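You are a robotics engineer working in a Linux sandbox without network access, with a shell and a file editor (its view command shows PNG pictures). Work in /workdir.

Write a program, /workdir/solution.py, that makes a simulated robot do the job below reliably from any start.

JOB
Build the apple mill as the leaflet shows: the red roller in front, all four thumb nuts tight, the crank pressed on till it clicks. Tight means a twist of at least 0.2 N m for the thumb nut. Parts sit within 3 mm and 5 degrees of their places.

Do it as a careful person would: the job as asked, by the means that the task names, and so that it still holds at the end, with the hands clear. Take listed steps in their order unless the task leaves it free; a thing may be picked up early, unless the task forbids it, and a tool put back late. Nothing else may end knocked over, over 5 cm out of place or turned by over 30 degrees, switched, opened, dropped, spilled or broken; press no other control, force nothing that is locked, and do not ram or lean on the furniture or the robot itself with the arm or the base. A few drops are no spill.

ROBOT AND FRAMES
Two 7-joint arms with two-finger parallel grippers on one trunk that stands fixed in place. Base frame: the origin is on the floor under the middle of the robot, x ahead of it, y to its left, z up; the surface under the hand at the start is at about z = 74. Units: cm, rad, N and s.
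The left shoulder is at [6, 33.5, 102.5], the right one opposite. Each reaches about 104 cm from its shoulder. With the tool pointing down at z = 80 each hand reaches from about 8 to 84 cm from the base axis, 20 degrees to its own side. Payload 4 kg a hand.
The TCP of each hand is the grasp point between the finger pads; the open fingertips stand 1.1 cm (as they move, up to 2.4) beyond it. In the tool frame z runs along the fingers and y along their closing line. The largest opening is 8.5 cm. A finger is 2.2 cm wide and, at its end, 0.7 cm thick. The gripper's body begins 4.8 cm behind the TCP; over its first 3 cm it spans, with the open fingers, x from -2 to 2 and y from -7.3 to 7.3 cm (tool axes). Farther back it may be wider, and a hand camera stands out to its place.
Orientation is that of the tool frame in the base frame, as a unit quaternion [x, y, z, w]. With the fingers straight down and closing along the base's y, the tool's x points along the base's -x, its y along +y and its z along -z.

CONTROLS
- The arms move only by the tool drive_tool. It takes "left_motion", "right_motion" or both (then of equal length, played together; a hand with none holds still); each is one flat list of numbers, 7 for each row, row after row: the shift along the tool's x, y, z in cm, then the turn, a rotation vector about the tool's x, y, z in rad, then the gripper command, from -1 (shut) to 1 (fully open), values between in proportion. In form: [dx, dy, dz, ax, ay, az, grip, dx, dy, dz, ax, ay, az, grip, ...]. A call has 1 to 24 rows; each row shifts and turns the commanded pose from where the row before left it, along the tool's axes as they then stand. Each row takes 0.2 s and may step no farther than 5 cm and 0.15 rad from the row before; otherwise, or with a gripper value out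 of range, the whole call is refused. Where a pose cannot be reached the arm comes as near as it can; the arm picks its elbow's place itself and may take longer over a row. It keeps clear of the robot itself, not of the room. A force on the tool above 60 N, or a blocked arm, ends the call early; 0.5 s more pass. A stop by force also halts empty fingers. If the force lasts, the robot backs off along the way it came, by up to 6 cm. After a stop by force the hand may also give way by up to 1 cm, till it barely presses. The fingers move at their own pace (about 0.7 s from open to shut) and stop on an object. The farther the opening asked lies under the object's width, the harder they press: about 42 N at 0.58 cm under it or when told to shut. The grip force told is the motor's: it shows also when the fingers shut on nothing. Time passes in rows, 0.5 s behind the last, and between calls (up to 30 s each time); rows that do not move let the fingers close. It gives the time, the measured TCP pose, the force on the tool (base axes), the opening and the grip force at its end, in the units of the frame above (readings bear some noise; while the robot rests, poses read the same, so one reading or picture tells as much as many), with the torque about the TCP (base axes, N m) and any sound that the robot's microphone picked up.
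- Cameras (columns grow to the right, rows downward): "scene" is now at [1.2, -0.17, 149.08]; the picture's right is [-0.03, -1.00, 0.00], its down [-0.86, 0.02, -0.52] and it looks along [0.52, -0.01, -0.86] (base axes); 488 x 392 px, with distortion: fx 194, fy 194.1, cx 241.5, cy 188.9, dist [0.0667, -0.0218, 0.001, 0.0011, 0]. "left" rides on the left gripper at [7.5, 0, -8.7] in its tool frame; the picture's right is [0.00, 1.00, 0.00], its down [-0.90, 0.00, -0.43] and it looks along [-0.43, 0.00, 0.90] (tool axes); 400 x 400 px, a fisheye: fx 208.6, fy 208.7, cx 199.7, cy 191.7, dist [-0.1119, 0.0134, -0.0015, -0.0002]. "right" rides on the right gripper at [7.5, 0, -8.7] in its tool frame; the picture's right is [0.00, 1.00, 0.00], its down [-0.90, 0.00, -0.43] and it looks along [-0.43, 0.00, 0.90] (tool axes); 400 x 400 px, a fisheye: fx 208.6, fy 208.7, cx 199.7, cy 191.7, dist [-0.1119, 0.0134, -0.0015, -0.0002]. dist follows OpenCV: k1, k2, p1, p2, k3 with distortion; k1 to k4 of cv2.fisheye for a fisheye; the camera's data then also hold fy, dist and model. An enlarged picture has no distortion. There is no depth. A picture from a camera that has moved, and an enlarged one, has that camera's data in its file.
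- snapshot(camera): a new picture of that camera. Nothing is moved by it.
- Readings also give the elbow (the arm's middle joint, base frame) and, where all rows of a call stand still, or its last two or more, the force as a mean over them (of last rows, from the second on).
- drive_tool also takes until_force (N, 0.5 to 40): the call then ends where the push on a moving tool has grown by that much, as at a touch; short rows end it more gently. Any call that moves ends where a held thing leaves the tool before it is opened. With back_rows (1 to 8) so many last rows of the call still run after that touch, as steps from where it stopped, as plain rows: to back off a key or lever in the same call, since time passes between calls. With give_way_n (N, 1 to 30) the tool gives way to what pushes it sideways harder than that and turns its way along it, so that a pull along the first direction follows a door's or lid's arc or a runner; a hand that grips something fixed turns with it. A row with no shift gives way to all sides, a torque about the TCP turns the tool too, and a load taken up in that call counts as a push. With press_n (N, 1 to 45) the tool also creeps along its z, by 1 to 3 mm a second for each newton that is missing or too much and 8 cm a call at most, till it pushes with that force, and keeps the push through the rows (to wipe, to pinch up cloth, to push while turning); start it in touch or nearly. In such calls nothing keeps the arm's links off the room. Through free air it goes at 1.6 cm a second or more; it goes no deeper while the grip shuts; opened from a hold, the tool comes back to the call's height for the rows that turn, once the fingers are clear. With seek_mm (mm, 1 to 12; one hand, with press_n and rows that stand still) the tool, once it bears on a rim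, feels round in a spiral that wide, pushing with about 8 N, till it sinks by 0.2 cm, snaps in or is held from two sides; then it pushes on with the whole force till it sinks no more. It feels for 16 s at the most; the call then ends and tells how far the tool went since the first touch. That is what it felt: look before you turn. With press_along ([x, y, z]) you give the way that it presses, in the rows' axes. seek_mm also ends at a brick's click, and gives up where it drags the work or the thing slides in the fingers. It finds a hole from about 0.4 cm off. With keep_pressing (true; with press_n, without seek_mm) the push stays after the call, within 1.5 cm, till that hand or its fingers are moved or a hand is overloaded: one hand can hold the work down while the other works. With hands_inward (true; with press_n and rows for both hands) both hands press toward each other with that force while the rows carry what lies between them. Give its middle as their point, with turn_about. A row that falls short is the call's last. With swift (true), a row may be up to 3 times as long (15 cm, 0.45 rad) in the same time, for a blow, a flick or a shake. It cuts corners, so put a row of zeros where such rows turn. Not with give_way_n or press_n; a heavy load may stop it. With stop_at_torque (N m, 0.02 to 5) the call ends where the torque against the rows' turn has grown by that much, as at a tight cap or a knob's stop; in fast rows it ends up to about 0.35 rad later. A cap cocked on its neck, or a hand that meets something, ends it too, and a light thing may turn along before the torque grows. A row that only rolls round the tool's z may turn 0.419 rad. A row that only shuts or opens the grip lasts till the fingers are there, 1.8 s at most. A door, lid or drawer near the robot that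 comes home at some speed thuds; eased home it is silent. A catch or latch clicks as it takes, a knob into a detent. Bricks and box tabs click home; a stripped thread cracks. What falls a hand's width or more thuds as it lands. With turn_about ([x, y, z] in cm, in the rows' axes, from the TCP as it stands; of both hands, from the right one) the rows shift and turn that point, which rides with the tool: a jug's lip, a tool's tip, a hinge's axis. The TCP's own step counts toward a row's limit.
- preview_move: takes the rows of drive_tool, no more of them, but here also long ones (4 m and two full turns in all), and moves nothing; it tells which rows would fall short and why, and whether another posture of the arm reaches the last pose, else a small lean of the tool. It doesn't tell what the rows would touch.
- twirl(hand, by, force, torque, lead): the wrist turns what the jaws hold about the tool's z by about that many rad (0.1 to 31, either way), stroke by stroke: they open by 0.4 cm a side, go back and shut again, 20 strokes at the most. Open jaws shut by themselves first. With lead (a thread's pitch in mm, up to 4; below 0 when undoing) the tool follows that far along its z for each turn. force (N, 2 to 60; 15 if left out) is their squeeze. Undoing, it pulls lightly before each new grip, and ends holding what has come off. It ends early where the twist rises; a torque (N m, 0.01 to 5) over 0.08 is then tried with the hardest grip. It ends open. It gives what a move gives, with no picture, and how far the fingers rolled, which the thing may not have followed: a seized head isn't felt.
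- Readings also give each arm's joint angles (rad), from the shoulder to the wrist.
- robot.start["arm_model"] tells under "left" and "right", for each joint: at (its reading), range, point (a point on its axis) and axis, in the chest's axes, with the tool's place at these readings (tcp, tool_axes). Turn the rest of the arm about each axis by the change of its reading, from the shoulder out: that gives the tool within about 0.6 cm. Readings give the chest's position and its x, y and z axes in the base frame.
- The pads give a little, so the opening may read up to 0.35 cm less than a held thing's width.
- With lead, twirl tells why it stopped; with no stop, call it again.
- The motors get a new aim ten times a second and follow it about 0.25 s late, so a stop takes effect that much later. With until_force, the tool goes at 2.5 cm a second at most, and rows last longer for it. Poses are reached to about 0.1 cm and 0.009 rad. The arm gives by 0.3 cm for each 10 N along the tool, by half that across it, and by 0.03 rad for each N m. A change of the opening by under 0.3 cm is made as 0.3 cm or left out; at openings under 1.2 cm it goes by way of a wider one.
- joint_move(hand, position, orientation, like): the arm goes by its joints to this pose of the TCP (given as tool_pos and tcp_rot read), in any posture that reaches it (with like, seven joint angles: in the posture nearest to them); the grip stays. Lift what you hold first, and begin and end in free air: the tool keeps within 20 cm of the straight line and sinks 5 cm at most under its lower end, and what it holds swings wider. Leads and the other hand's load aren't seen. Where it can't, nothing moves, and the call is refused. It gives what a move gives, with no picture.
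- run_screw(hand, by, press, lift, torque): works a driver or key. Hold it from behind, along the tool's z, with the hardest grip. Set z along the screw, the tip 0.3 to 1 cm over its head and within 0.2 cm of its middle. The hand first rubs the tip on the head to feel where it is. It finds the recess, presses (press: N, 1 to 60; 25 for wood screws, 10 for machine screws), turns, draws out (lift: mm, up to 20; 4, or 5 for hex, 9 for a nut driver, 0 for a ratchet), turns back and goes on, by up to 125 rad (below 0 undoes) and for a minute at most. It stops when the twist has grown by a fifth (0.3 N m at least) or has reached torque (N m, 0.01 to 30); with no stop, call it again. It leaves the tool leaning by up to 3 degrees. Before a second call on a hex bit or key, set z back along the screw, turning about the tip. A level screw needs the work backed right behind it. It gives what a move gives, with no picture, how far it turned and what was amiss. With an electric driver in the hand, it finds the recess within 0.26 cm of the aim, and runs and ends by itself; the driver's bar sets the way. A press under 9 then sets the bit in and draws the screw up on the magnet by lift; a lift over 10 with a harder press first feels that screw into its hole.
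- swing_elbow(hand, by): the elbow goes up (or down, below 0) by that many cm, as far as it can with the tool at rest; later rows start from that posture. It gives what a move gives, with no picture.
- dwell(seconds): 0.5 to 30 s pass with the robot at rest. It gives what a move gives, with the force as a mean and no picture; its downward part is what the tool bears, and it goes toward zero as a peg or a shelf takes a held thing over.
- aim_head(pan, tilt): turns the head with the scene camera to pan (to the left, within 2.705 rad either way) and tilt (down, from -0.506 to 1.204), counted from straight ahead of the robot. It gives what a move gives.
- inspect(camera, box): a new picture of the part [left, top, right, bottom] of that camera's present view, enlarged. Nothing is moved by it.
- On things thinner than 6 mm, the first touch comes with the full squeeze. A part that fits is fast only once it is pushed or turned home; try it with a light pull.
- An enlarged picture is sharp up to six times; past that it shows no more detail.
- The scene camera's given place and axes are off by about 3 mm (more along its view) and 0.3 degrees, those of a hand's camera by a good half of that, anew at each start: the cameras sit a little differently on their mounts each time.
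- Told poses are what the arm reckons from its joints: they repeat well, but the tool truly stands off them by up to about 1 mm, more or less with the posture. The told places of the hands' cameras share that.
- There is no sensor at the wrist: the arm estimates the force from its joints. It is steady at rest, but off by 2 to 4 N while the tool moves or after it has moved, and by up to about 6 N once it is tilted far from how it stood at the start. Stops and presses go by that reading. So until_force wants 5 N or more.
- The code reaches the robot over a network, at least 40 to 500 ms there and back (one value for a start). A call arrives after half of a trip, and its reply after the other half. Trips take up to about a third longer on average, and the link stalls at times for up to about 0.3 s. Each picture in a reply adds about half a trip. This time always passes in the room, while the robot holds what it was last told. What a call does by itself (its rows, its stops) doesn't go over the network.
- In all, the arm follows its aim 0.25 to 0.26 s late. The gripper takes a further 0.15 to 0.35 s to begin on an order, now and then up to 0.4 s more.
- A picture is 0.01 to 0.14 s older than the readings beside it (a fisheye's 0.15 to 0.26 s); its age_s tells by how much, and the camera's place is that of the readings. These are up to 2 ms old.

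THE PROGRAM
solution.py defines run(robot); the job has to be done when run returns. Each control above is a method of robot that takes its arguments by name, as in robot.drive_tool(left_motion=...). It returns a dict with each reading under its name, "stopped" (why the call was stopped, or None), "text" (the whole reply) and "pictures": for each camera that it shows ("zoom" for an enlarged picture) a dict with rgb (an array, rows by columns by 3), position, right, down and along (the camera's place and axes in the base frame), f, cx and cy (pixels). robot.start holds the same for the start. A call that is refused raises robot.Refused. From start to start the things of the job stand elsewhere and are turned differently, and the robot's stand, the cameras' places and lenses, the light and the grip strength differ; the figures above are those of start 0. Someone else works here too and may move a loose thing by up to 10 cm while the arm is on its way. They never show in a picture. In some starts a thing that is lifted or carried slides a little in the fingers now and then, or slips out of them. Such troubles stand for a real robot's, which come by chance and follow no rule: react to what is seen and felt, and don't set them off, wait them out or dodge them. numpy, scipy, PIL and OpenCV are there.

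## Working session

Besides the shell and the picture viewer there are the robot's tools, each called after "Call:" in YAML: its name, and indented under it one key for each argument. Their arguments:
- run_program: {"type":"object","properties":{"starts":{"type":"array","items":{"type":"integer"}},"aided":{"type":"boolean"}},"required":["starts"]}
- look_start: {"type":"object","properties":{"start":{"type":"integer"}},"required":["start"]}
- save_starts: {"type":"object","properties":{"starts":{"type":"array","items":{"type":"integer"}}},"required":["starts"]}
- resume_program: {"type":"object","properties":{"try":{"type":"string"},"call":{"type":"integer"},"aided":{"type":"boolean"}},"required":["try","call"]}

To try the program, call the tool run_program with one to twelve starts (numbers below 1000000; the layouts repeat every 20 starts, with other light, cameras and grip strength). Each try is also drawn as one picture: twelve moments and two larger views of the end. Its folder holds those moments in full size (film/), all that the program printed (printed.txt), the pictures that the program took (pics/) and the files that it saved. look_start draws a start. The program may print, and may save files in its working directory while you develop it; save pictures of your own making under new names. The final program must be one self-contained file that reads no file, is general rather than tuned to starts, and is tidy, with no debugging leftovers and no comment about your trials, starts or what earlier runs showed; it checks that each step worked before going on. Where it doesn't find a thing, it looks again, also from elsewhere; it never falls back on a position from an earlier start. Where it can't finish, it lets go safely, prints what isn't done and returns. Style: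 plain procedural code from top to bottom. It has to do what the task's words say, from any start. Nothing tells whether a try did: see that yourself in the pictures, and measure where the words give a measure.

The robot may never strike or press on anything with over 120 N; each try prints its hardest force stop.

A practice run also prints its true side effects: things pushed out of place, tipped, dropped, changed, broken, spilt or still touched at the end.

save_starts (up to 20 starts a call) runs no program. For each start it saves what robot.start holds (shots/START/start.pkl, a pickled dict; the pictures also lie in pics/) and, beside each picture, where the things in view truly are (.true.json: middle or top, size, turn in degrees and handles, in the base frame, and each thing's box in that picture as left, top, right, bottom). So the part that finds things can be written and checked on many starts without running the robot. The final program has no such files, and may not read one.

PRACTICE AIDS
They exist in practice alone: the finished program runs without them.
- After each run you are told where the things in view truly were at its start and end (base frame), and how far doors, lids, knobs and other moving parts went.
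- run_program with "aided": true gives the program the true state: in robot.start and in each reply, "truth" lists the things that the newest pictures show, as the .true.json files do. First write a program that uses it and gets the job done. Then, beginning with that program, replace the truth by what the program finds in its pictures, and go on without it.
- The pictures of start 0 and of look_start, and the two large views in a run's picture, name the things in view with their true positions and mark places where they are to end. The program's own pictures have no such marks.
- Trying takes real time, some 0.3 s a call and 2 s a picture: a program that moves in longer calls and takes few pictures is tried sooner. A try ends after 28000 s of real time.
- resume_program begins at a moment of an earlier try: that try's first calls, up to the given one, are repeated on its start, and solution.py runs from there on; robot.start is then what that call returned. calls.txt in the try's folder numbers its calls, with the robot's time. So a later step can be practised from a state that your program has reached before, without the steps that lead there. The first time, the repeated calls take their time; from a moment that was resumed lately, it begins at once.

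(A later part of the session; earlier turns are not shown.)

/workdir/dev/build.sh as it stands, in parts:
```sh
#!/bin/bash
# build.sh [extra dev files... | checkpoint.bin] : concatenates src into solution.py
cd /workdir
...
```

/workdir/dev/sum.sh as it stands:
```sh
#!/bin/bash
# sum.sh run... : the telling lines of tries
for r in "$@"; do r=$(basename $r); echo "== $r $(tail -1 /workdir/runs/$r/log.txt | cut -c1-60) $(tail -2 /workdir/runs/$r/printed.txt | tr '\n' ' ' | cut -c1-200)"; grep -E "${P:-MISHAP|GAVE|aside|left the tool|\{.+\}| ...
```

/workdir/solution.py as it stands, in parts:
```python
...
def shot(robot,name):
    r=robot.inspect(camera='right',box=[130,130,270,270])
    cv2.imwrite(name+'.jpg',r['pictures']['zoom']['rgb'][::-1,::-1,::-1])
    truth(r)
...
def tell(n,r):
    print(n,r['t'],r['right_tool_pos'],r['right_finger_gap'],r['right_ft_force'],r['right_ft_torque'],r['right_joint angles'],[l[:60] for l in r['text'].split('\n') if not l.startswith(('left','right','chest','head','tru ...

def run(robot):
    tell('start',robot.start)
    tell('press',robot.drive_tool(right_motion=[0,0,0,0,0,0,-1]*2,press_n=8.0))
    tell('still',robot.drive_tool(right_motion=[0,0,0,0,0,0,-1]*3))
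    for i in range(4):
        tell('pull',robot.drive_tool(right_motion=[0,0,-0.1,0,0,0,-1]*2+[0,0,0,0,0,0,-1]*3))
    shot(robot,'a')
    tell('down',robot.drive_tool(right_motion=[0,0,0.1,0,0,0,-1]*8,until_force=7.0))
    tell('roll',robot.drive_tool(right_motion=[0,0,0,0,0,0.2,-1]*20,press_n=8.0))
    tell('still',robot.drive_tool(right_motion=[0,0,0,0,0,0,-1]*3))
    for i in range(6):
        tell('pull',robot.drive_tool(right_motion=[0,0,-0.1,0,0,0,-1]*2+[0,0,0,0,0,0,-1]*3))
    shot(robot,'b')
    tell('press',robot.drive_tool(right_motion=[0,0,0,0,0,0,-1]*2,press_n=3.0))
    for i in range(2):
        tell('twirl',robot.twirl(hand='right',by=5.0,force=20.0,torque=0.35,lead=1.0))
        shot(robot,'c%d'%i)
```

Call:
resume_program:
  try: "020_start8"
  call: 244
  aided: true

```text
start 8: the program ran to its end; ended at 537 s after 22 calls; force stops 0; side effects: none; picture: runs/024_start8/film.png
truly, at the start (base frame, cm): pulp pan middle [54.2, 40.8, 76.5], turned 104.0 degrees; bearing block middle [34.8, -1.9, 75.3], turned 55.0 degrees; bearing block middle [41.3, 7.9, 75.3], turned -50.0 degrees; bearing block middle [43.0, 2.2, 75.3], turned -122.0 degrees; bearing block middle [33.9, 29.1, 75.3], turned -132.0 degrees; drive roller middle [49.1, 14.2, 77.1], turned -180.0 degrees; idle roller middle [56.9, 15.5, 77.1], turned 0.0 degrees; clamp bar middle [39.9, -11.8, 75.0], turned -144.0 degrees; clamp bar middle [68.3, -20.7, 75.0], turned -87.0 degrees; apple hopper middle [59.2, -36.2, 78.8], turned 108.0 degrees; thumb nut middle [34.6, -21.6, 74.8], turned -89.0 degrees; thumb nut middle [38.1, -26.9, 74.8], turned 28.0 degrees; thumb nut middle [49.3, -23.3, 74.8], turned -104.0 degrees; thumb nut middle [43.8,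 -28.0, 74.8], turned -85.0 degrees; mill crank middle [41.6, -36.5, 75.1], turned -157.0 degrees
truly, at the end (base frame, cm): pulp pan middle [51.8, -7.0, 77.3], turned -90.0 degrees; bearing block middle [56.6, -13.3, 85.0], turned 90.0 degrees; bearing block middle [56.6, -0.6, 85.0], turned -90.0 degrees; bearing block middle [51.4, -0.6, 85.0], turned -91.0 degrees; bearing block middle [51.4, -13.4, 85.0], turned -90.0 degrees; drive roller middle [51.4, -8.4, 85.6], turned 0.0 degrees; idle roller middle [56.6, -7.0, 85.6], turned 0.0 degrees; clamp bar middle [54.1, -13.4, 87.4], turned -90.0 degrees; clamp bar middle [54.1, -0.6, 87.4], turned -90.0 degrees; apple hopper middle [59.2, -36.2, 78.8], turned 108.0 degrees; thumb nut middle [34.6, -21.6, 74.8], turned -89.0 degrees; thumb nut middle [38.1, -26.9, 74.8], turned 28.0 degrees; thumb nut middle [49.3, -23.3, 74.8], turned -104.0 degrees; thumb nut middle [60.2, -0.6, 88.5], turned -159.0 degrees; mill crank middle [41.6, -36.5, 75.1], turned -157.0 degrees; mill leaflet middle [79.2, 7.4, 87.3], turned -86.0 degrees
93, 2.414] []
still 456.6 [60.18, -0.55, 90.86] 2.69 [1.1, 1.4, 7.4] [-0.31, 0.06, 0.04] [0.37, 0.941, -0.456, 0.885, 0.368, 1.393, 2.412] []
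pull 458.2 [60.17, -0.54, 90.86] 2.69 [1.4, 1.4, 6.5] [-0.3, 0.02, 0.08] [0.372, 0.937, -0.454, 0.892, 0.372, 1.388, 2.405] []
pull 459.8 [60.17, -0.54, 90.86] 2.69 [2.2, 1.7, 4.0] [-0.24, -0.01, 0.09] [0.374, 0.937, -0.454, 0.892, 0.372, 1.386, 2.405] []
pull 461.4 [60.17, -0.54, 90.86] 2.69 [3.6, 2.6, 1.4] [-0.23, -0.03, 0.09] [0.374, 0.937, -0.454, 0.89, 0.374, 1.389, 2.405] []
pull 462.9 [60.17, -0.54, 90.86] 2.69 [4.3, 2.6, -0.6] [-0.2, -0.01, 0.08] [0.374, 0.939, -0.454, 0.887, 0.374, 1.393, 2.407] []
    [([60.2, -0.6, 88.8], -83.0, 0)]
down 465.2 [60.17, -0.54, 90.86] 2.69 [1.8, 1.8, 0.6] [-0.23, -0.01, 0.09] [0.374, 0.941, -0.454, 0.887, 0.374, 1.393, 2.407] ['stopped in row 8 (right hand): the force on the tool changed']
roll 471.8 [60.23, -0.6, 90.76] 2.69 [-0.7, -1.5, 7.3] [0.02, -0.17, 0.02] [0.674, 0.895, 0.354, 0.932, -0.29, 1.356, -1.241] []
still 473.0 [60.23, -0.59, 90.75] 2.69 [-0.5, -1.4, 7.3] [0.02, -0.15, 0.01] [0.674, 0.899, 0.356, 0.927, -0.29, 1.361, -1.243] []
pull 474.6 [60.24, -0.59, 90.75] 2.69 [-0.4, -0.6, 5.5] [-0.04, -0.13, 0.01] [0.674, 0.899, 0.356, 0.923, -0.288, 1.365, -1.246] []
pull 476.2 [60.24, -0.59, 90.75] 2.69 [0.8, 0.1, 2.4] [-0.05, -0.16, 0.01] [0.674, 0.901, 0.356, 0.922, -0.288, 1.365, -1.246] []
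pull 477.8 [60.24, -0.59, 90.75] 2.62 [0.8, -0.4, 1.2] [0.0, -0.23, -0.02] [0.674, 0.901, 0.356, 0.922, -0.288, 1.367, -1.246] []
pull 479.4 [60.24, -0.59, 90.75] 2.62 [1.7, -0.1, -1.3] [0.0, -0.2, -0.01] [0.674, 0.902, 0.356, 0.918, -0.286, 1.368, -1.248] []
pull 481.0 [60.24, -0.58, 90.75] 2.62 [3.5, 0.7, -5.3] [-0.08, -0.2, 0.0] [0.674, 0.902, 0.356, 0.916, -0.286, 1.37, -1.248] []
pull 482.6 [60.24, -0.58, 90.75] 2.62 [3.6, 1.0, -7.8] [-0.05, -0.26, 0.0] [0.674, 0.902, 0.356, 0.915, -0.286, 1.372, -1.248] []
    [([60.2, -0.6, 88.7], 50.0, 0)]
press 483.8 [60.24, -0.58, 90.75] 2.62 [2.1, 0.7, 2.9] [-0.18, -0.04, 0.0] [0.672, 0.902, 0.354, 0.915, -0.286, 1.372, -1.248] []
twirl 515.0 [60.2, -0.55, 90.71] 4.03 [0.3, 1.9, 0.5] [-0.17, 0.01, -0.02] [0.536, 0.895, 0.002, 0.902, -0.003, 1.353, -0.091] ['fingers rolled: 4.992', 'strokes: 4']
    [([60.2, -0.6, 88.6], 125.0, 0)]
twirl 536.6 [60.13, -0.51, 90.67] 4.03 [-1.2, 1.4, 0.7] [-0.11, -0.29, -0.06] [0.672, 0.915, 0.356, 0.895, -0.29, 1.393, -1.798] ['fingers rolled: 4.992', 'strokes: 3']
    [([60.2, -0.6, 88.5], -159.0, 0)]
```

```bash
cd /workdir; grep -H -B2 "left the tool\|slipped" runs/0{16,17,18,19,20}_start*/log.txt runs/0{14,15,16,17,18,19}_start*/printed.txt 2>/dev/null | cut -c6-190 | head -60; echo; grep -h "wide" runs/020_start*/log.txt | awk '{gsub(/[\[\]]/," "); print $0}' | awk '{d=$5-$4; if (d>0.04) print}' | head -30
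```

```text
020_start1/log.txt-[235|448] look bar [0.67 0.67] [0.03 0.01 0.12 0.   0.   0.26]
020_start1/log.txt-[238|455] gripped 0.81 0.8 [-0.04  0.03  0.01  0.    0.   -0.17]
020_start1/log.txt:[239|456]     drive_tool | stopped in row 5 (right hand): the held thing left the tool; the commanded pose is now the measured one
020_start1/log.txt:[239|456] MISHAP the bar slipped out of the fingers

020_start3/log.txt-[163|299] look block [0.59 0.59 0.58 0.53] [-0.14 -0.09 -0.01 -0.   -0.   -1.36]
020_start3/log.txt-[166|306] gripped 1.6 1.6 [ 0.09 -0.05  0.16  0.1   0.33 -0.41]
020_start3/log.txt:[167|308]     drive_tool | stopped in row 5 (right hand): the held thing left the tool; the commanded pose is now the measured one
020_start3/log.txt:[167|308] MISHAP the block slipped out of the fingers

020_start6/log.txt-[213|395] look bar [0.92 0.92] [-0.07 -0.06  0.08  0.    0.   -0.22]
020_start6/log.txt-[216|402] gripped 0.79 0.8 [ 0.04 -0.03  0.04  0.22 -0.13 -0.18]
020_start6/log.txt:[218|406]     drive_tool | heard: thud / stopped in row 5 (right hand): the held thing left the tool; the commanded pose is now the measured one
020_start6/log.txt:[218|406] MISHAP the bar slipped out of the fingers

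020_start6/log.txt-[224|414] look bar [0.89 0.89] [-0.02  0.03  0.08  0.    0.   -0.14]
020_start6/log.txt-[227|422] gripped 0.79 0.8 [-0.    0.    0.01  0.11 -0.09 -0.12]
020_start6/log.txt:[229|425]     drive_tool | heard: thud / stopped in row 4 (right hand): the held thing left the tool; the commanded pose is now the measured one
020_start6/log.txt:[229|425] MISHAP the bar slipped out of the fingers
```

```bash
cd /workdir; for s in 1 6 9; do awk '/plan crank/{c++} c>=1' runs/020_start$s/log.txt | cut -c1-210 | tail -22; echo; done
```

```text
[414|1515] plan crank right  [  -0.     -3.08    1.59 -110.4   110.4    29.58] 5.0 -0.6
[418|1522] look crank [0.43 0.18 0.14 0.13] [ 0.02  0.01  0.12 -0.   -0.    0.65]
[421|1529] gripped 2.6 2.6 [-0.1  -0.02  0.04  0.25  0.12  0.12]
[426|1536]    wide 0.67 0.68 [-0.12  0.01  0.03  0.6   0.35  0.33]
[426|1536] held 0.67 [-0.08  0.   -0.    0.27  0.16  0.  ] frame 0.77 231 [ 0.04 -0.11 -0.03] -0.03 TRUE [-0.06 -0.09 -0.05] yaw 0.0 tilt 90
[426|1536] off [-0.02  0.23  0.04  0.17 -0.38 -0.1 ]
[429|1538]    wide 0.67 0.68 [-0.12  0.01  0.04  0.67  0.24  0.32]
[429|1538] held 0.67 [-0.08  0.   -0.    0.26  0.07 -0.05] frame 0.78 231 [ 0.05 -0.12 -0.03] -0.03 TRUE [-0.07 -0.1  -0.03] yaw 0.0 tilt 90
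[429|1538] off [-0.03  0.06  0.02  0.26 -0.4  -0.05]
[433|1545]     drive_tool | stopped in row 15 (right hand): TOUCH
[433|1545] down [ 0.04  0.12 -0.01 -0.23  0.12  0.16] [ 1.3 -2.4 -3.6]
[434|1547]     drive_tool | heard: snap
[434|1547] press 18.0 [ 0.06  0.29  0.03 -0.73  0.24 -0.11] [  0.7 -16.9  -0.6]
[443|1567] placed crank [0.54 0.53 0.53 0.54 0.54 0.42 0.42 0.42 0.42] [0.03 0.16 0.03] [-0.01 -0.09 -0.52] TRUE [ 0.11 -0.08 -0.19] yaw 178.0 tilt 90
[451|1583] placed crank [0.52 0.52 0.52 0.38 0.38 0.41 0.41 0.41 0.41] [0.03 0.04 0.02] [ 0.03 -0.18 -0.52] TRUE [ 0.01 -0.06 -0.19] yaw 177.0 tilt 90
[451|1583] CHECKPOINT crank

[406|1488] plan crank right  [ -1.01  -2.81   0.    37.89 104.09 104.09] 5.0 -2.9
[409|1494] look crank [0.64 0.6  0.23 0.16] [-0.15  0.02  0.1  -0.    0.01 -0.24]
[413|1503] gripped 2.59 2.6 [ 0.   -0.04 -0.04  0.09  0.13  0.35]
[416|1511]     swing_elbow | right hand out of reach, approached as far as the arm can: row 1
[418|1512]    wide 0.67 0.67 [-0.05 -0.    0.03 -0.23  0.1  -0.19]
[418|1512] held 0.67 [-0.03  0.    0.01 -0.16  0.17 -0.2 ] frame 0.53 206 [-0.06 -0.    0.01] 0.01 TRUE [ 0.04 -0.16  0.02] yaw 122.0 tilt 90
[418|1512] off [ 0.08  0.05  0.13  0.06 -0.23  0.27]
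[420|1518]     drive_tool | stopped in row 15 (right hand): TOUCH
[420|1518] down [ 0.08  0.08 -0.    0.07  0.31 -0.27] [-0.8  0.4 -0.7]
[422|1521] press 18.0 [ 0.11  0.14  0.21  0.39  0.38 -0.92] [ -5.8 -17.9   2.7]
[424|1524] press 28.0 [ 0.2   0.49  0.2   0.54  0.45 -1.43] [ -7.2 -27.9   3.6]
[425|1526]     drive_tool | heard: snap
[425|1526] press 38.0 [ 0.22  2.32  0.16  0.43  0.31 -1.36] [ -6.4 -25.3   1.3]
[433|1540] placed crank [0.65 0.65 0.64 0.64 0.38 0.41 0.44 0.42 0.43] [-0.14 -0.29  0.01] [ 0.51  0.24 -0.63] TRUE [ 0.06 -0.06 -0.09] yaw 179.0 tilt 90
[441|1557] placed crank [0.67 0.66 0.66 0.66 0.43 0.41 0.45 0.43 0.45] [-0.12 -0.02  0.02] [ 0.43  0.17 -0.67] TRUE [ 0.03 -0.04 -0.1 ] yaw 179.0 tilt 90
[441|1557] CHECKPOINT crank

[396|1504] plan crank right  [  -0.     -2.78    1.74 -115.23  115.23   22.4 ] 5.0 2.0
[400|1518] look crank [0.58 0.57 0.22 0.17] [-0.07  0.03 -0.05  0.    0.   -0.5 ]
[403|1527] gripped 2.61 2.6 [-0.01 -0.07 -0.07  0.09  0.21 -0.08]
[408|1539]    wide 0.88 0.88 [-0.06  0.01  0.02  0.13  0.24  0.38]
[408|1539] held 0.88 [-0.04  0.01  0.    0.02  0.15  0.29] frame 0.81 251 [-0.03 -0.06 -0.02] -0.0 TRUE [ 0.04 -0.1  -0.01] yaw 0.0 tilt 90
[408|1539] off [ 0.01  0.17  0.05  0.04 -0.16 -0.27]
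[410|1545]     drive_tool | stopped in row 15 (right hand): TOUCH
[410|1545] down [-0.01  0.23 -0.01 -0.19 -0.07 -0.31] [-0.6 -1.6  2.6]
[412|1549] press 18.0 [ 0.08  0.29  0.05 -0.96  0.11 -0.65] [ -2.6 -17.9   3. ]
[413|1550]     drive_tool | heard: snap
[413|1550] press 28.0 [ 0.04  0.55  0.16 -1.55  0.47 -0.91] [ -3.3 -26.7   6.8]
[422|1574] placed crank [0.68 0.67 0.43 0.67 0.45 0.4  0.46 0.42 0.34] [0.08 0.19 0.01] [-0.3   4.85 -0.74] TRUE [-0.02  0.02 -0.  ] yaw -180.0 tilt 90
[430|1592] placed crank [0.67 0.66 0.44 0.67 0.45 0.4  0.46 0.42 0.34] [ 0.08 -0.02  0.01] [-0.24  4.84 -0.71] TRUE [-0.02  0.03  0.  ] yaw -180.0 tilt 90
[438|1609] placed crank [0.67 0.67 0.43 0.67 0.45 0.39 0.46 0.42 0.34] [ 0.08 -0.03  0.01] [-0.2   4.96 -0.73] TRUE [-0.01  0.04  0.  ] yaw -180.0 tilt 90
[443|1622] CHECKPOINT crank
```

```bash
cd /workdir; N=8 W=150 P="MISHAP the (fingers|[a-z ]* is not|[a-z ]* slipped|looks|[a-z ]* does|[a-z ]* did)|found .*" dev/sum.sh runs/020_start* | grep -v "^\[1[0-9]|.*found" | head -60; for s in 1 3 4 6 9; do echo == $s;  grep -B4 -A6 -m1 "did not close" runs/020_start$s/log.txt | cut -c1-150; done
```

```text
== 020_start0 [269|440]     swing_elbow | right hand out of reach, approac Stopped: the arm found no way Not done: block, white roller, red roller, bar, bar, nut, nut, nut, nut, hopper, crank 
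== 020_start1 [451|1583] CHECKPOINT crank The apple mill is built. 
== 020_start10 [346|571] GAVE UP bar Stopped: the arm found no way Not done: bar, bar, nut, nut, nut, nut, hopper, crank 
== 020_start11 [181|294]     drive_tool | left hand out of reach, approache Stopped: the arm found no way Not done: pan, block, block, block, block, white roller, red roller, bar, bar, nut, nut, nut, nut, hopper, crank 
== 020_start2 [280|439]     swing_elbow | left hand out of reach, approach Stopped: the arm found no way Not done: block, white roller, red roller, bar, bar, nut, nut, nut, nut, hopper, crank 
== 020_start3 [521|1846]     swing_elbow | right hand out of reach, approa Stopped: it could not be gripped well Not done: nut, hopper, crank 
== 020_start4 [370|628]     swing_elbow | right hand out of reach, approac Stopped: the arm found no way Not done: bar, bar, nut, nut, nut, nut, hopper, crank 
== 020_start5 [171|392] GAVE UP block Stopped: the arm found no way Not done: block, white roller, red roller, bar, bar, nut, nut, nut, nut, hopper, crank 
== 020_start6 [441|1557] CHECKPOINT crank The apple mill is built. 
== 020_start7 [422|1484] CHECKPOINT crank The apple mill is built. 
== 020_start8 [376|774]     drive_tool | stops so far: 12 / stopped in row Stopped: the arm was stopped on its way Not done: nut, nut, nut, nut, hopper, crank 
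== 020_start9 [443|1622] CHECKPOINT crank The apple mill is built. 
== 1
[47|92] CHECKPOINT ready
[47|92] plan pan left  [-10.3    0.     4.76   0.   155.     0.  ] 4.6 -3.7
[51|98] look pan [0.6  0.27 0.21] [-0.15  0.04 -0.   -0.    0.    0.05]
[54|106] gripped 0.29 2.2 [-0.01  0.02 -0.01  0.12 -0.02  0.03]
[55|107] MISHAP the fingers did not close on the pan as meant
[56|109] plan pan left  [-10.3    0.     4.76   0.   155.     0.  ] 4.6 -3.7
[59|112] look pan [0.07 0.04 0.03] [-0.26 -2.1   0.   -0.    0.   -0.03]
[59|112] MISHAP the pan is not where it was
[62|116] found pan 0.75 [ 34.13  42.06  73.96  -0.     0.   -65.85]
[62|116] plan pan left  [-10.3    0.     4.76   0.   155.     0.  ] 4.6 -3.7
[65|120] look pan [0.64 0.63 0.44] [ 0.01  0.05 -0.    0.    0.   -0.23]
== 3
[100|187] plan block right  [  0.     0.     3.95 180.    -0.     0.  ] 4.0 -2.5
[102|196]     drive_tool | left hand out of reach, approached as far as the arm can: row 1 (row 1: joint 1 at its end (1 is at the shoulder); short by
[108|207] look block [0.73 0.73 0.55 0.38] [-0.04 -0.14 -0.01 -0.    0.    2.48]
[111|214] gripped 0.0 1.6 [ 0.06  0.05  0.   -0.32 -0.13 -0.12]
[112|215] MISHAP the fingers did not close on the block as meant
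[113|217] plan block right  [  0.     0.     3.95 180.    -0.     0.  ] 4.0 -2.9
[116|222] look block [0.] [-0.44 -0.17 -0.02 -0.    0.   15.78]
[116|222] MISHAP the block is not where it was
[119|225] found block 0.5 [27.32  7.02 74.   -0.    0.   39.36]
[119|225] plan block right  [  0.     0.     3.95   0.   180.     0.  ] 4.0 -3.0
[123|236] look block [0.78 0.77 0.67 0.52] [-0.09 -0.06 -0.02  0.    0.   -3.16]
== 4
[48|99] CHECKPOINT ready
[48|99] plan pan left  [-10.3    0.     4.76   0.   155.     0.  ] 4.6 -3.9
[52|106] look pan [0.69 0.69 0.47] [-0.34 -0.25 -0.04 -0.    0.01 -0.25]
[57|116] gripped 0.0 2.2 [ 0.   -0.04 -0.    0.32 -0.06 -0.06]
[58|118] MISHAP the fingers did not close on the pan as meant
[59|120] plan pan left  [-10.3    0.     4.76   0.   155.     0.  ] 4.6 -3.8
[62|123] look pan [0.15 0.03 0.01] [  0.33  -3.    -0.     0.01  -0.   178.84]
[62|123] MISHAP the pan is not where it was
[65|127] found pan 0.73 [ 38.99  38.37  74.02  -0.     0.   -42.76]
[65|127] plan pan left  [-10.3    0.     4.76   0.   155.     0.  ] 4.6 -2.1
[68|133] look pan [0.65 0.33 0.22] [ 0.03 -0.04  0.    0.    0.    0.16]
== 6
[232|429] found bar 0.96 [ 71.31 -14.33  73.91   0.     0.    55.03]
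[232|429] plan bar right  [   0.      0.62    3.71  119.27 -119.27   15.7 ] 3.2 -2.3
[235|433] look bar [0.91 0.91] [ 0.02  0.01  0.08  0.    0.   -0.  ]
[238|440] gripped 0.0 0.8 [-0.07 -0.04  0.01 -0.05  0.09 -0.12]
[239|442] MISHAP the fingers did not close on the bar as meant
[240|444] plan bar right  [   0.      0.62    3.71  119.27 -119.27   15.7 ] 3.2 -2.3
[243|447] look bar [-0.] [ 0.36  1.04  0.08  0.   -0.    7.4 ]
[243|447] MISHAP the bar is not where it was
[247|453] found bar 0.65 [ 61.48 -14.41  73.91   0.     0.    53.5 ]
[247|453] plan bar right  [   0.      0.      3.52  127.28 -127.28   -0.  ] 3.2 -3.6
[250|457] look bar [0.74 0.74] [ 0.02  0.    0.08  0.   -0.    0.01]
== 9
[95|190] plan block right  [  0.     0.     3.95 180.    -0.     0.  ] 4.0 -2.5
[98|207]     swing_elbow | right hand out of reach, approached as far as the arm can: row 1
[100|208] look block [0.88 0.88 0.65 0.47] [-0.03 -0.09 -0.01  0.    0.   -0.37]
[103|216] gripped 0.0 1.6 [-0.05  0.04  0.02  0.05 -0.1  -0.19]
[104|218] MISHAP the fingers did not close on the block as meant
[105|220] plan block right  [  0.     0.     3.95 180.    -0.     0.  ] 4.0 -3.0
[108|226] look block [0.] [-0.5  -0.07 -0.01 -0.   -0.    8.2 ]
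[108|226] MISHAP the block is not where it was
[112|232] found block 0.71 [34.11  3.65 73.99  0.    0.   47.29]
[112|232] plan block right  [  0.     0.     3.95 180.    -0.     0.  ] 4.0 -2.9
[115|239] look block [0.9  0.89 0.68 0.2 ] [-0.07 -0.06 -0.01 -0.    0.    1.68]
```

```bash
cd /workdir; cat > dev/slides.py <<'E'
import re,sys,glob,numpy as np
np.set_printoptions(precision=2,suppress=True,linewidth=200)
def vecs(l): return [np.array([float(x) for x in m.split()]) for m in re.findall(r'\[([-0-9. ]+)\]',l)]
for f in sys.argv[1:]:
    kind=None; wide=None
    for l in open(f+'/log.txt'):
        w=l.split()
        if len(w)>2 and w[1]=='plan': kind=w[2]
        if len(w)>2 and w[1]=='wide': wide=(float(w[2]),float(w[3]),vecs(l)[0])
        if len(w)>2 and w[1]=='held':
            v=vecs(l); tr=v[2] if len(v)>2 else np.zeros(3)
            if wide[1]-wide[0]>0.045 or np.abs(v[0][:3]).max()>0.2 or np.abs(v[0][3:]).max()>2 or np.abs(tr).max()>0.25:
                print(f[-11:],w[0],kind,wide,'est',v[0],'true-est',tr,l[l.find('yaw'):].strip())
E
python3 dev/slides.py runs/020_start*
```

```text
/020_start0 [57|115] pan (0.64, 0.66, array([-0.13,  0.03,  0.04, -0.28,  2.45, -0.65])) est [-0.11  0.03  0.   -0.11  2.53 -0.44] true-est [-0.06 -0.06 -0.16] yaw -90.0 tilt 4
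/020_start0 [60|117] pan (0.6, 0.63, array([-0.11,  0.02, -0.01,  0.15,  2.75,  0.95])) est [-0.11  0.02 -0.    0.1   2.59  0.57] true-est [-0.04  0.08 -0.16] yaw -91.0 tilt 2
/020_start1 [77|145] pan (0.58, 0.63, array([-0.06,  0.02,  0.21,  0.13, -2.47,  0.88])) est [-0.21  0.01 -0.    0.14  1.67  0.92] true-est [-0.03  0.08  0.23] yaw -90.0 tilt 0
/020_start1 [80|148] pan (0.55, 0.63, array([-0.05,  0.02,  0.19,  0.37, -2.35,  0.74])) est [ 0.  0.  0. -0.  0. -0.] true-est [-0.12  0.14 -0.21] yaw -89.0 tilt 2
/020_start1 [83|150] pan (0.56, 0.57, array([-0.28,  0.01, -0.06,  0.39,  3.78,  0.2 ])) est [-0.32  0.01 -0.01  0.04  3.44  0.33] true-est [-0.32  0.17  0.22] yaw -89.0 tilt 2
/020_start1 [344|1023] nut (0.73, 0.84, array([-0.13, -0.  ,  0.21, -0.01, -0.61, -0.  ])) est [ 0. -0.  0.  0.  0.  0.] true-est [ 0.05 -0.1   0.2 ] yaw -56.0 tilt 0
/020_start1 [374|1256] nut (0.64, 0.79, array([-0.12, -0.  ,  0.25,  0.02, -0.82,  0.  ])) est [-0. -0.  0.  0. -0. -0.] true-est [ 0.03 -0.18  0.27] yaw -60.0 tilt 0
020_start10 [170|317] white (0.64, 0.7, array([-0.06,  0.01, -0.12, -0.12, -2.67, -0.92])) est [ 0.  0.  0. -0. -0.  0.] true-est [ 0.   -0.12 -0.02] yaw 1.0 tilt 90
020_start10 [189|348] red (0.74, 0.81, array([-0.12,  0.03,  0.14, -0.4 ,  1.37, -1.24])) est [-0.  0. -0. -0. -0. -0.] true-est [-0.19 -0.17  0.1 ] yaw 0.0 tilt 89
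/020_start2 [59|116] pan (0.59, 0.67, array([-0.04,  0.01,  0.33, -0.32, -3.96,  0.1 ])) est [-0.  0. -0.  0. -0.  0.] true-est [-0.33 -0.02 -0.24] yaw -90.0 tilt 0
/020_start2 [63|119] pan (0.68, 0.73, array([-0.06,  0.  , -0.09,  0.1 ,  1.63,  0.25])) est [-0.11  0.   -0.01  0.01  1.19  0.12] true-est [-0.32  0.01 -0.04] yaw -90.0 tilt 4
/020_start3 [60|121] pan (0.57, 0.65, array([-0.08, -0.02,  0.1 , -0.06,  0.26, -1.01])) est [ 0.  0.  0. -0. -0. -0.] true-est [-0.03 -0.11 -0.14] yaw -90.0 tilt 2
/020_start3 [88|170] block (0.83, 0.92, array([-0.08,  0.02,  0.12,  0.11,  0.31, -0.  ])) est [ 0.  0.  0. -0.  0. -0.] true-est [0.09 0.04 0.1 ] yaw -90.0 tilt 2
/020_start3 [131|250] block (0.79, 0.85, array([-0.05, -0.  ,  0.08, -0.13,  0.05,  0.13])) est [-0.01  0.    0.   -0.03  0.54 -0.02] true-est [-0.02  0.07  0.05] yaw 90.0 tilt 0
/020_start3 [135|253] block (0.79, 0.85, array([-0.07,  0.  ,  0.11,  0.08, -0.01,  0.27])) est [-0.01 -0.    0.   -0.08  0.65  0.06] true-est [-0.01  0.06  0.02] yaw 90.0 tilt 1
/020_start3 [197|366] white (0.58, 0.66, array([-0.07, -0.06,  0.29,  0.84, -1.14,  0.77])) est [ 0.  0.  0. -0.  0. -0.] true-est [-0.05 -0.02  0.21] yaw -2.0 tilt 90
/020_start3 [220|408] red (0.76, 0.81, array([-0.04,  0.02,  0.16, -0.26,  1.53, -1.24])) est [-0.02  0.    0.   -0.    0.62 -1.04] true-est [-0.01 -0.03  0.01] yaw -1.0 tilt 89
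/020_start3 [225|412] red (0.74, 0.79, array([ 0.  ,  0.01,  0.36, -0.14,  1.16, -0.24])) est [ 0.06 -0.02  0.01  0.06 -1.02  0.11] true-est [ 0.19 -0.04 -0.17] yaw 1.0 tilt 91
/020_start4 [78|157] pan (0.55, 0.63, array([-0.47, -0.09,  0.21,  0.3 ,  1.19,  0.69])) est [ 0.  0.  0.  0. -0.  0.] true-est [-0.52  0.09  0.19] yaw -90.0 tilt 0
/020_start4 [82|161] pan (0.62, 0.62, array([-0.02, -0.01,  0.03, -0.06, -0.07, -0.14])) est [ 0.   -0.01  0.   -0.05 -0.02 -0.16] true-est [-0.48  0.06  0.19] yaw -90.0 tilt 1
/020_start4 [169|320] block (0.76, 0.82, array([ 0.09, -0.05, -0.19,  1.18,  1.44,  0.8 ])) est [-0.06 -0.06 -0.01  0.58  2.37  0.24] true-est [-0.05 -0.05  0.04] yaw -90.0 tilt 0
/020_start4 [175|325] block (0.76, 0.85, array([ 0.1 , -0.06, -0.2 ,  1.16,  1.65,  1.04])) est [-0.  0.  0.  0. -0. -0.] true-est [ 0.01  0.03 -0.21] yaw -90.0 tilt 0
/020_start5 [69|146] pan (0.59, 0.6, array([-0.17, -0.06, -0.04, -0.28,  2.38, -0.61])) est [-0.2  -0.05 -0.   -0.04  2.16 -0.49] true-est [-0.17  0.01  0.31] yaw -90.0 tilt 0
/020_start5 [72|148] pan (0.57, 0.67, array([ 0.12, -0.06, -0.03, -0.55, -1.25, -0.22])) est [0. 0. 0. 0. 0. 0.] true-est [-0.03  0.01 -0.16] yaw -91.0 tilt 2
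/020_start5 [133|260] block (0.74, 0.81, array([-0.08,  0.  ,  0.28,  0.14, -1.18, -0.5 ])) est [-0.  0.  0. -0.  0.  0.] true-est [0.09 0.03 0.15] yaw 90.0 tilt 1
/020_start6 [57|119] pan (0.47, 0.58, array([-0.2 , -0.03,  0.33,  0.18, -0.  ,  0.05])) est [ 0.  0.  0.  0.  0. -0.] true-est [-0.28 -0.01  0.39] yaw -90.0 tilt 0
/020_start6 [60|122] pan (0.58, 0.58, array([-0.25,  0.02, -0.09, -0.72,  1.41, -0.9 ])) est [-0.3   0.03 -0.02 -0.28  1.13 -0.84] true-est [-0.43 -0.14  0.41] yaw -90.0 tilt 0
/020_start6 [63|124] pan (0.58, 0.64, array([-0.1 , -0.02,  0.2 , -0.26, -1.21, -1.51])) est [ 0. -0. -0. -0. -0. -0.] true-est [-0.48 -0.21  0.39] yaw -91.0 tilt 1
/020_start6 [85|168] block (0.77, 0.82, array([-0.09, -0.02,  0.14, -0.17, -0.4 , -0.42])) est [-0.02 -0.02  0.    0.22  0.76 -0.3 ] true-est [0.03 0.03 0.09] yaw -90.0 tilt 0
/020_start6 [121|239] block (0.75, 0.82, array([-0.11,  0.01,  0.12,  0.44,  0.58, -0.11])) est [-0.  0.  0.  0.  0. -0.] true-est [0.12 0.   0.24] yaw -90.0 tilt 1
/020_start6 [161|306] white (0.52, 0.6, array([-0.1 , -0.06,  0.5 ,  0.63, -0.84,  0.26])) est [ 0. -0.  0. -0.  0.  0.] true-est [-0.06 -0.02  0.34] yaw -1.0 tilt 90
/020_start6 [165|310] white (0.6, 0.56, array([ 0.07,  0.  , -0.11, -0.04, -3.04, -1.15])) est [-0.01 -0.01 -0.    0.04  0.03 -0.27] true-est [-0.03 -0.04  0.36] yaw -8.0 tilt 89
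/020_start6 [276|512] nut (0.68, 0.73, array([-0.09, -0.  ,  0.16,  0.  , -1.4 , -0.  ])) est [-0.02  0.    0.01 -0.02 -0.38  0.  ] true-est [-0.03 -0.1   0.15] yaw -59.0 tilt 0
/020_start6 [332|988] nut (0.79, 0.85, array([-0.13, -0.01,  0.18,  0.13, -1.08,  0.01])) est [-0.  0. -0.  0.  0.  0.] true-est [-0.14  0.01  0.21] yaw 133.0 tilt 0
/020_start6 [337|993] nut (0.82, 0.82, array([ 0.01,  0.  , -0.01,  0.03,  0.21, -0.02])) est [ 0.    0.   -0.    0.02  0.09 -0.  ] true-est [-0.15 -0.03  0.3 ] yaw 133.0 tilt 1
/020_start6 [400|1479] hopper (0.81, 0.91, array([-0.02,  0.02, -0.12, -0.13,  0.1 , -0.11])) est [ 0.  0.  0. -0.  0.  0.] true-est [0.04 0.02 0.01] yaw -90.0 tilt 0
/020_start7 [185|345] red (0.72, 0.84, array([-0.09,  0.02,  0.24, -0.19,  1.32, -0.77])) est [ 0.  0. -0. -0.  0. -0.] true-est [-0.09 -0.    0.22] yaw 0.0 tilt 90
/020_start7 [251|474] nut (0.72, 0.79, array([-0.09,  0.02,  0.19, -0.28, -0.81, -0.  ])) est [ 0.  0.  0.  0. -0.  0.] true-est [-0.06  0.06  0.23] yaw -61.0 tilt 0
/020_start7 [281|697] nut (0.8, 0.85, array([-0.09,  0.02,  0.19, -0.  , -0.61, -0.04])) est [ 0.02  0.02  0.01 -0.11  0.04 -0.01] true-est [-0.01  0.05  0.02] yaw 34.0 tilt 0
/020_start7 [317|960] nut (0.81, 0.9, array([-0.1 ,  0.01,  0.21, -0.25, -0.56, -0.05])) est [ 0.  0.  0. -0. -0. -0.] true-est [-0.12  0.05  0.23] yaw -74.0 tilt 0
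/020_start8 [79|151] block (0.81, 0.86, array([-0.1 , -0.  ,  0.08, -0.55, -0.11, -0.09])) est [-0.05  0.01 -0.   -0.13  0.56  0.01] true-est [ 0.06  0.05 -0.07] yaw -90.0 tilt 1
/020_start8 [139|255] block (0.77, 0.8, array([ 0.05,  0.03, -0.13,  0.08,  2.18, -0.09])) est [-0.03  0.02 -0.01  0.12  2.31 -0.1 ] true-est [-0.02 -0.09  0.06] yaw -90.0 tilt 2
/020_start9 [64|129] pan (0.63, 0.73, array([-0.14,  0.03,  0.14, -0.01,  0.38,  0.9 ])) est [ 0.  0.  0.  0. -0. -0.] true-est [-0.13  0.    0.3 ] yaw -90.0 tilt 1
/020_start9 [67|132] pan (0.65, 0.73, array([-0.  ,  0.  , -0.  ,  0.15, -0.  , -0.12])) est [ 0. -0.  0.  0. -0.  0.] true-est [-0.19  0.03  0.23] yaw -89.0 tilt 0
/020_start9 [183|365] white (0.65, 0.72, array([-0.02,  0.  , -0.16, -0.01, -1.66,  0.43])) est [0. 0. 0. 0. 0. 0.] true-est [ 0.04  0.02 -0.14] yaw 0.0 tilt 90
/020_start9 [268|533] nut (0.86, 0.91, array([-0.14, -0.  ,  0.15,  0.16, -1.11, -0.  ])) est [-0.07  0.    0.01 -0.01 -0.13  0.  ] true-est [-0.06 -0.04 -0.01] yaw -112.0 tilt 0
```

```bash
cd /workdir; python3 - <<'E'
s=open('solution.py').read()
s=s[:s.index('def run')].replace('l[:60]','l[:160]')+'''
def run(robot):
    tell('press',robot.drive_tool(right_motion=[0,0,0,0,0,0,-1]*2,press_n=8.0))
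    tell('pull',robot.drive_tool(right_motion=[0,0,0,0,0,0,-1]*2,press_n=10.0,press_along=[0,0,-1]))
    shot(robot,'a')
    tell('down',robot.drive_tool(right_motion=[0,0,0,0,0,0,-1]*2,press_n=8.0))
    tell('roll',robot.drive_tool(right_motion=[0,0,0,0,0,0.2,-1]*16,press_n=8.0))
    tell('pull',robot.drive_tool(right_motion=[0,0,0,0,0,0,-1]*2,press_n=10.0,press_along=[0,0,-1]))
    tell('relax',robot.drive_tool(right_motion=[0,0,0,0,0,0,-1]*2,press_n=2.0))
    shot(robot,'b')
    tell('twirl',robot.twirl(hand='right',by=2.0,force=20.0,torque=0.35,lead=1.0))
    shot(robot,'c')
    tell('undo',robot.twirl(hand='right',by=-15.0,force=20.0,torque=0.6,lead=-1.0))
    shot(robot,'d')
    tell('lift',robot.drive_tool(right_motion=[0,0,-0.3,0,0,0,-1]*6))
    shot(robot,'e')
'''
open('solution.py','w').write(s)
E
```

```text
(no output)
```

Call:
resume_program:
  try: "020_start8"
  call: 244
  aided: true

```text
start 8: the program ran to its end; ended at 488 s after 14 calls; force stops 0; side effects: ml nut3 is still touched; picture: runs/025_start8/film.png
truly, at the start (base frame, cm): pulp pan middle [54.2, 40.8, 76.5], turned 104.0 degrees; bearing block middle [34.8, -1.9, 75.3], turned 55.0 degrees; bearing block middle [41.3, 7.9, 75.3], turned -50.0 degrees; bearing block middle [43.0, 2.2, 75.3], turned -122.0 degrees; bearing block middle [33.9, 29.1, 75.3], turned -132.0 degrees; drive roller middle [49.1, 14.2, 77.1], turned -180.0 degrees; idle roller middle [56.9, 15.5, 77.1], turned 0.0 degrees; clamp bar middle [39.9, -11.8, 75.0], turned -144.0 degrees; clamp bar middle [68.3, -20.7, 75.0], turned -87.0 degrees; apple hopper middle [59.2, -36.2, 78.8], turned 108.0 degrees; thumb nut middle [34.6, -21.6, 74.8], turned -89.0 degrees; thumb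 nut middle [38.1, -26.9, 74.8], turned 28.0 degrees; thumb nut middle [49.3, -23.3, 74.8], turned -104.0 degrees; thumb nut middle [43.8, -28.0, 74.8], turned -85.0 degrees; mill crank middle [41.6, -36.5, 75.1], turned -157.0 degrees
truly, at the end (base frame, cm): pulp pan middle [51.8, -7.0, 77.3], turned -90.0 degrees; drive roller middle [51.4, -8.4, 85.6], turned 0.0 degrees; idle roller middle [56.6, -7.0, 85.6], turned 0.0 degrees; clamp bar middle [54.1, -13.4, 87.4], turned -90.0 degrees; clamp bar middle [54.1, -0.6, 87.4], turned -90.0 degrees; apple hopper middle [59.2, -36.2, 78.8], turned 108.0 degrees; thumb nut middle [34.6, -21.6, 74.8], turned -89.0 degrees; thumb nut middle [38.1, -26.9, 74.8], turned 28.0 degrees; thumb nut middle [49.3, -23.3, 74.8], turned -104.0 degrees; thumb nut middle [60.2, -0.6, 91.1], turned -63.0 degrees; mill crank middle [41.6, -36.5, 75.1], turned -157.0 degrees; mill leaflet middle [79.2, 7.4, 87.3], turned -86.0 degrees
press 455.4 [60.19, -0.55, 90.86] 2.69 [1.1, 1.3, 7.7] [-0.19, 0.12, 0.06] [0.367, 0.941, -0.459, 0.885, 0.367, 1.393, 2.414] []
pull 456.4 [60.09, -0.52, 91.5] 2.69 [-1.3, 0.3, 0.6] [0.04, -0.32, -0.13] [0.367, 0.934, -0.461, 0.88, 0.365, 1.403, 2.417] []
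    [([60.1, -0.6, 89.4], -84.0, 0)]
down 457.5 [60.13, -0.57, 90.86] 2.62 [-0.7, 0.5, 4.0] [0.0, -0.03, 0.05] [0.365, 0.942, -0.461, 0.883, 0.365, 1.396, 2.417] []
roll 462.9 [60.3, -0.56, 90.82] 2.62 [0.7, 0.0, 7.4] [-0.1, -0.19, 0.07] [0.611, 0.892, 0.194, 0.915, -0.159, 1.351, -0.51] []
pull 463.9 [60.31, -0.56, 90.82] 2.62 [6.3, 3.3, -8.7] [0.08, -0.31, 0.04] [0.609, 0.894, 0.192, 0.909, -0.159, 1.356, -0.511] []
relax 464.9 [60.3, -0.55, 90.82] 2.62 [3.0, 1.7, 2.0] [-0.1, -0.17, 0.05] [0.611, 0.894, 0.194, 0.909, -0.157, 1.356, -0.513] []
    [([60.2, -0.6, 88.7], 98.0, 0)]
twirl 472.8 [59.98, -0.64, 90.6] 3.9 [0.3, 0.8, -0.2] [0.08, -0.1, 0.01] [0.74, 0.918, 0.527, 0.935, -0.422, 1.389, -2.375] ['fingers rolled: 2.007', 'strokes: 2']
    [([60.2, -0.6, 88.7], -15.0, 0)]
undo 485.5 [60.07, -0.59, 91.21] 2.59 [0.4, -0.2, -1.2] [0.09, -0.08, -0.1] [0.323, 0.96, -0.6, 0.885, 0.487, 1.421, 2.564] ['fingers rolled: -5.411', 'strokes: 2', 'stopped: it has come off its thread and is still held']
    [([60.2, -0.6, 89.3], -63.0, 0)]
lift 487.5 [60.05, -0.54, 93.07] 2.59 [0.2, 0.7, -0.4] [-0.14, -0.03, -0.27] [0.33, 0.948, -0.604, 0.846, 0.482, 1.468, 2.574] []
    [([60.2, -0.5, 91.1], -63.0, 0)]
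```

```bash
cd /workdir; for s in 1 3 6 7 9; do grep -E "twirl|placed nut|CHECKPOINT nut" runs/020_start$s/log.txt | sed -E 's/^\[[0-9|]*\] *//; s/twirl \| fingers rolled: /r /; s/ \/ strokes: / s/; s/ \/ stopped: the twist at the wrist rose to the torque asked for/ T/; s/placed nut \[([^]]*)\] \[([^]]*)\] \[[^]]*\] TRUE \[([^]]*)\].*/(\2 | \3)/; s/CHECKPOINT nut/\n/' | tr '\n' ' ' | tr -s ' ' | sed 's/ T r / T \/ r /g' | fold -w 230; echo; done; grep -h "placed" runs/020_start*/log.txt | grep -v "nut\|crank" | python3 -c "
import sys,re,numpy as np,collections
np.set_printoptions(precision=2,suppress=True)
d=collections.defaultdict(list)
for l in sys.stdin:
    v=[np.array([float(x) for x in m.split()]) for m in re.findall(r'\[([-0-9. ]+)\]',l)]
    if len(v)>3: d[l.split()[2]].append(np.r_[v[0].max(),v[1],v[2],v[3]])
for k,a in d.items():
    a=np.array(a); print(k,len(a),'\n mean',a.mean(0),'\n sd  ',a.std(0),'\n max ',np.abs(a).max(0),'min score',a[:,0].min())
"
```

```text
r 13.788 s5 ( 0.04 -0.01 0.41 | 0.05 -0.02 -0.12) r 12.566 s5 ( 0.04 -0.01 0.21 | 0.05 -0.02 -0.12) r 11.24 s6 T ( 0. 0.03 -0. | 0.09 -0.07 -0.01) r 0.017 s2 T / r 14.486 s6 (0.03 0.02 0.32 | 0.02 -0.02 -0.04) r 12.566 s5 (0.02 0.
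01 0.13 | 0.04 -0.01 -0.05) r 10.786 s6 T (-0.02 0.03 -0. | 0.08 -0.03 -0.02) r 0.017 s2 T / r 14.312 s6 (0.04 0.03 0.3 | -0.02 -0. 0.1 ) r 12.566 s5 (0.05 0.04 0.1 | -0.03 -0.02 0.1 ) r 11.222 s6 T ( 0.01 0.05 -0.01 | 0.02 -0.03 
0.11) r 0.175 s2 T / r 14.312 s6 (0.04 0.05 0.32 | -0.04 -0.05 0.18) r 15.533 s6 (0.03 0.03 0.1 | -0.03 -0.03 0.1 ) r 9.634 s6 T (-0.01 0.04 -0.05 | 0.02 -0.04 0.15) r 0.017 s2 T 
r 8.378 s9 (-0.01 0.06 0.48 | -0.01 -0.04 -0.01) r 7.313 s7 (0. 0.04 0.38 | -0.03 -0.02 -0.01) r 5.253 s7 (-0.02 0.03 0.32 | -0.01 -0. -0.04) r 6.58 s8 (-0. 0.03 0.22 | -0.03 -0.01 -0.04) r 8.343 s7 (-0.02 0.03 0.09 | -0. -0.01 -0
.02) r 1.937 s3 T (-0.05 0.04 0.01 | 0.03 -0.01 0.07) r 0.017 s2 T / r 17.802 s6 (-0. 0.04 0.36 | -0.01 -0.03 0.01) r 15.708 s6 (0.02 0.03 0.1 | -0.03 -0.01 -0.02) r 4.049 s4 T (-0.06 0. 0.01 | 0.05 0.02 0.06) r 0.157 s2 T / r 15.
882 s6 ( 0.01 -0.04 0.35 | 0. 0.04 0. ) r 12.566 s5 (-0.01 -0.02 0.14 | 0.02 0.02 0.02) r 8.744 s5 T ( 0.03 -0. -0.05 | -0.02 -0.01 0.11) r 0.017 s2 T 
r 13.614 s5 ( 0.03 -0.03 0.44 | -0.02 -0.02 0.02) r 12.566 s5 ( 0.03 -0.02 0.23 | -0.02 -0.02 0.03) r 11.38 s6 T (0.02 0.05 0.03 | -0.01 -0.09 0.13) r 0.017 s2 T / r 15.01 s6 ( 0.03 -0.02 0.35 | -0.04 0. 0.11) r 12.566 s5 ( 0.03 -
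0.03 0.15 | -0.04 0.01 0.1 ) r 10.908 s6 T (-0.04 0.04 0.02 | 0.03 -0.07 0.13) r 0.017 s2 T / r 13.614 s5 ( 0.03 -0.03 0.41 | -0.01 0.02 0.04) r 12.566 s5 ( 0.02 -0.02 0.21 | -0. 0.01 0.04) r 11.676 s6 T (-0.01 0.07 0. | 0.02 -0.0
9 0.15) r 0.017 s2 T / r 13.614 s5 (0.02 0. 0.43 | -0.02 -0.09 -0.05) r 12.566 s5 ( 0.03 -0.01 0.15 | -0.03 -0.07 0.02) r 11.676 s6 T (-0.04 -0. -0. | 0.04 -0.08 0.08) r 0.017 s2 T 
r 17.977 s6 (-0.01 0.04 0.2 | 0.06 0.02 0.14) r 12.915 s5 ( 0.01 0.03 -0.03 | 0.03 0.03 0.17) r 6.51 s5 T (-0.03 0. -0.12 | 0.09 0.06 0.16) r 0.017 s2 T / r 16.406 s6 (0.04 0.02 0.28 | 0.03 0.02 0.16) r 12.566 s5 ( 0.03 -0.01 0.1 
| 0.03 0.05 0.14) r 12.566 s5 ( 0.02 -0.01 -0.07 | 0.04 0.05 0.11) r 0.192 s2 T (-0.03 -0.01 -0.1 | 0.11 0.05 0.14) r 0.017 s2 T / r 17.977 s6 (-0. 0.01 0.21 | 0.05 0.02 0.14) r 13.09 s5 ( 0.03 0.03 -0.06 | 0.02 0.01 0.2 ) r 6.51 
s5 T (-0.02 -0.02 -0.08 | 0.08 0.06 0.12) r 0.175 s2 T / r 17.977 s6 (-0.02 0.06 0.21 | 0.08 -0.01 0.13) r 13.439 s5 ( 0.04 0.05 -0.02 | 0.03 0.01 0.16) r 6.493 s5 T (-0.02 -0. -0.12 | 0.1 0.06 0.17) r 0.017 s2 T 
r 12.915 s5 ( 0.01 -0.03 0.4 | -0.02 -0.04 -0.03) r 12.566 s5 ( 0. -0.03 0.19 | -0.01 -0.04 -0.01) r 12.287 s7 T ( 0.02 0.02 -0.01 | -0.03 -0.09 0.09) r 0.017 s2 T / r 17.977 s6 (-0.01 0.02 0.32 | -0.01 -0.03 0.06) r 13.439 s5 (0.
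02 0.02 0.08 | -0.05 -0.01 0.1 ) r 5.847 s5 T (-0. 0.05 -0.01 | -0.02 -0.05 0.09) r 0.017 s2 T / r 17.977 s6 (-0.01 0.03 0.33 | -0.03 -0.03 0.05) r 12.915 s5 (-0. 0.03 0.11 | -0.05 -0.03 0.07) r 7.191 s5 T (-0.04 0.02 0.04 | -0. -
0.02 0.05) r 0.122 s2 T / r 17.977 s6 (0. 0.05 0.35 | -0.02 -0.03 0.03) r 12.915 s5 (0. 0.04 0.11 | -0.02 -0.02 0.07) r 7.069 s5 T (-0.04 0.01 -0.02 | 0.02 0.02 0.1 ) r 0.681 s2 T 
pan 11 
 mean [ 0.66  0.01  0.   -0.03  0.19 -0.09  0.29 -0.09 -0.05  0.09] 
 sd   [0.06 0.04 0.02 0.07 0.45 0.5  0.54 0.05 0.08 0.08] 
 max  [0.73 0.08 0.04 0.18 1.34 0.96 1.07 0.15 0.19 0.3 ] min score 0.54
block 41 
 mean [ 0.87  0.01 -0.   -0.01  0.01  0.23 -0.01  0.    0.01  0.03] 
 sd   [0.05 0.03 0.04 0.04 0.17 0.71 0.24 0.05 0.05 0.06] 
 max  [0.95 0.07 0.09 0.11 0.41 1.84 0.76 0.14 0.12 0.17] min score 0.74
white 8 
 mean [ 0.68 -0.01 -0.07 -0.12  0.64  0.    0.02  0.03 -0.02  0.13] 
 sd   [0.03 0.06 0.04 0.12 0.96 0.   0.52 0.07 0.07 0.13] 
 max  [0.76 0.1  0.14 0.23 1.83 0.   0.92 0.17 0.12 0.31] min score 0.65
red 8 
 mean [ 0.75  0.02 -0.04  0.08 -0.32  0.    0.07 -0.02 -0.03 -0.08] 
 sd   [0.05 0.03 0.06 0.06 0.59 0.   0.55 0.08 0.1  0.06] 
 max  [0.81 0.06 0.12 0.17 1.47 0.   1.38 0.17 0.17 0.19] min score 0.67
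bar 12 
 mean [ 0.91  0.03  0.02 -0.    0.15 -0.01  0.06  0.02  0.    0.08] 
 sd   [0.04 0.05 0.04 0.03 0.5  0.2  0.13 0.05 0.05 0.06] 
 max  [0.97 0.13 0.1  0.07 0.82 0.51 0.3  0.13 0.09 0.19] min score 0.84
hopper 4 
 mean [ 0.8   0.04 -0.03  0.01 -0.51 -0.28  0.17  0.09  0.04  0.02] 
 sd   [0.09 0.06 0.04 0.11 0.08 1.   0.25 0.07 0.02 0.11] 
 max  [0.9  0.13 0.07 0.15 0.62 1.54 0.57 0.17 0.06 0.14] min score 0.68
```

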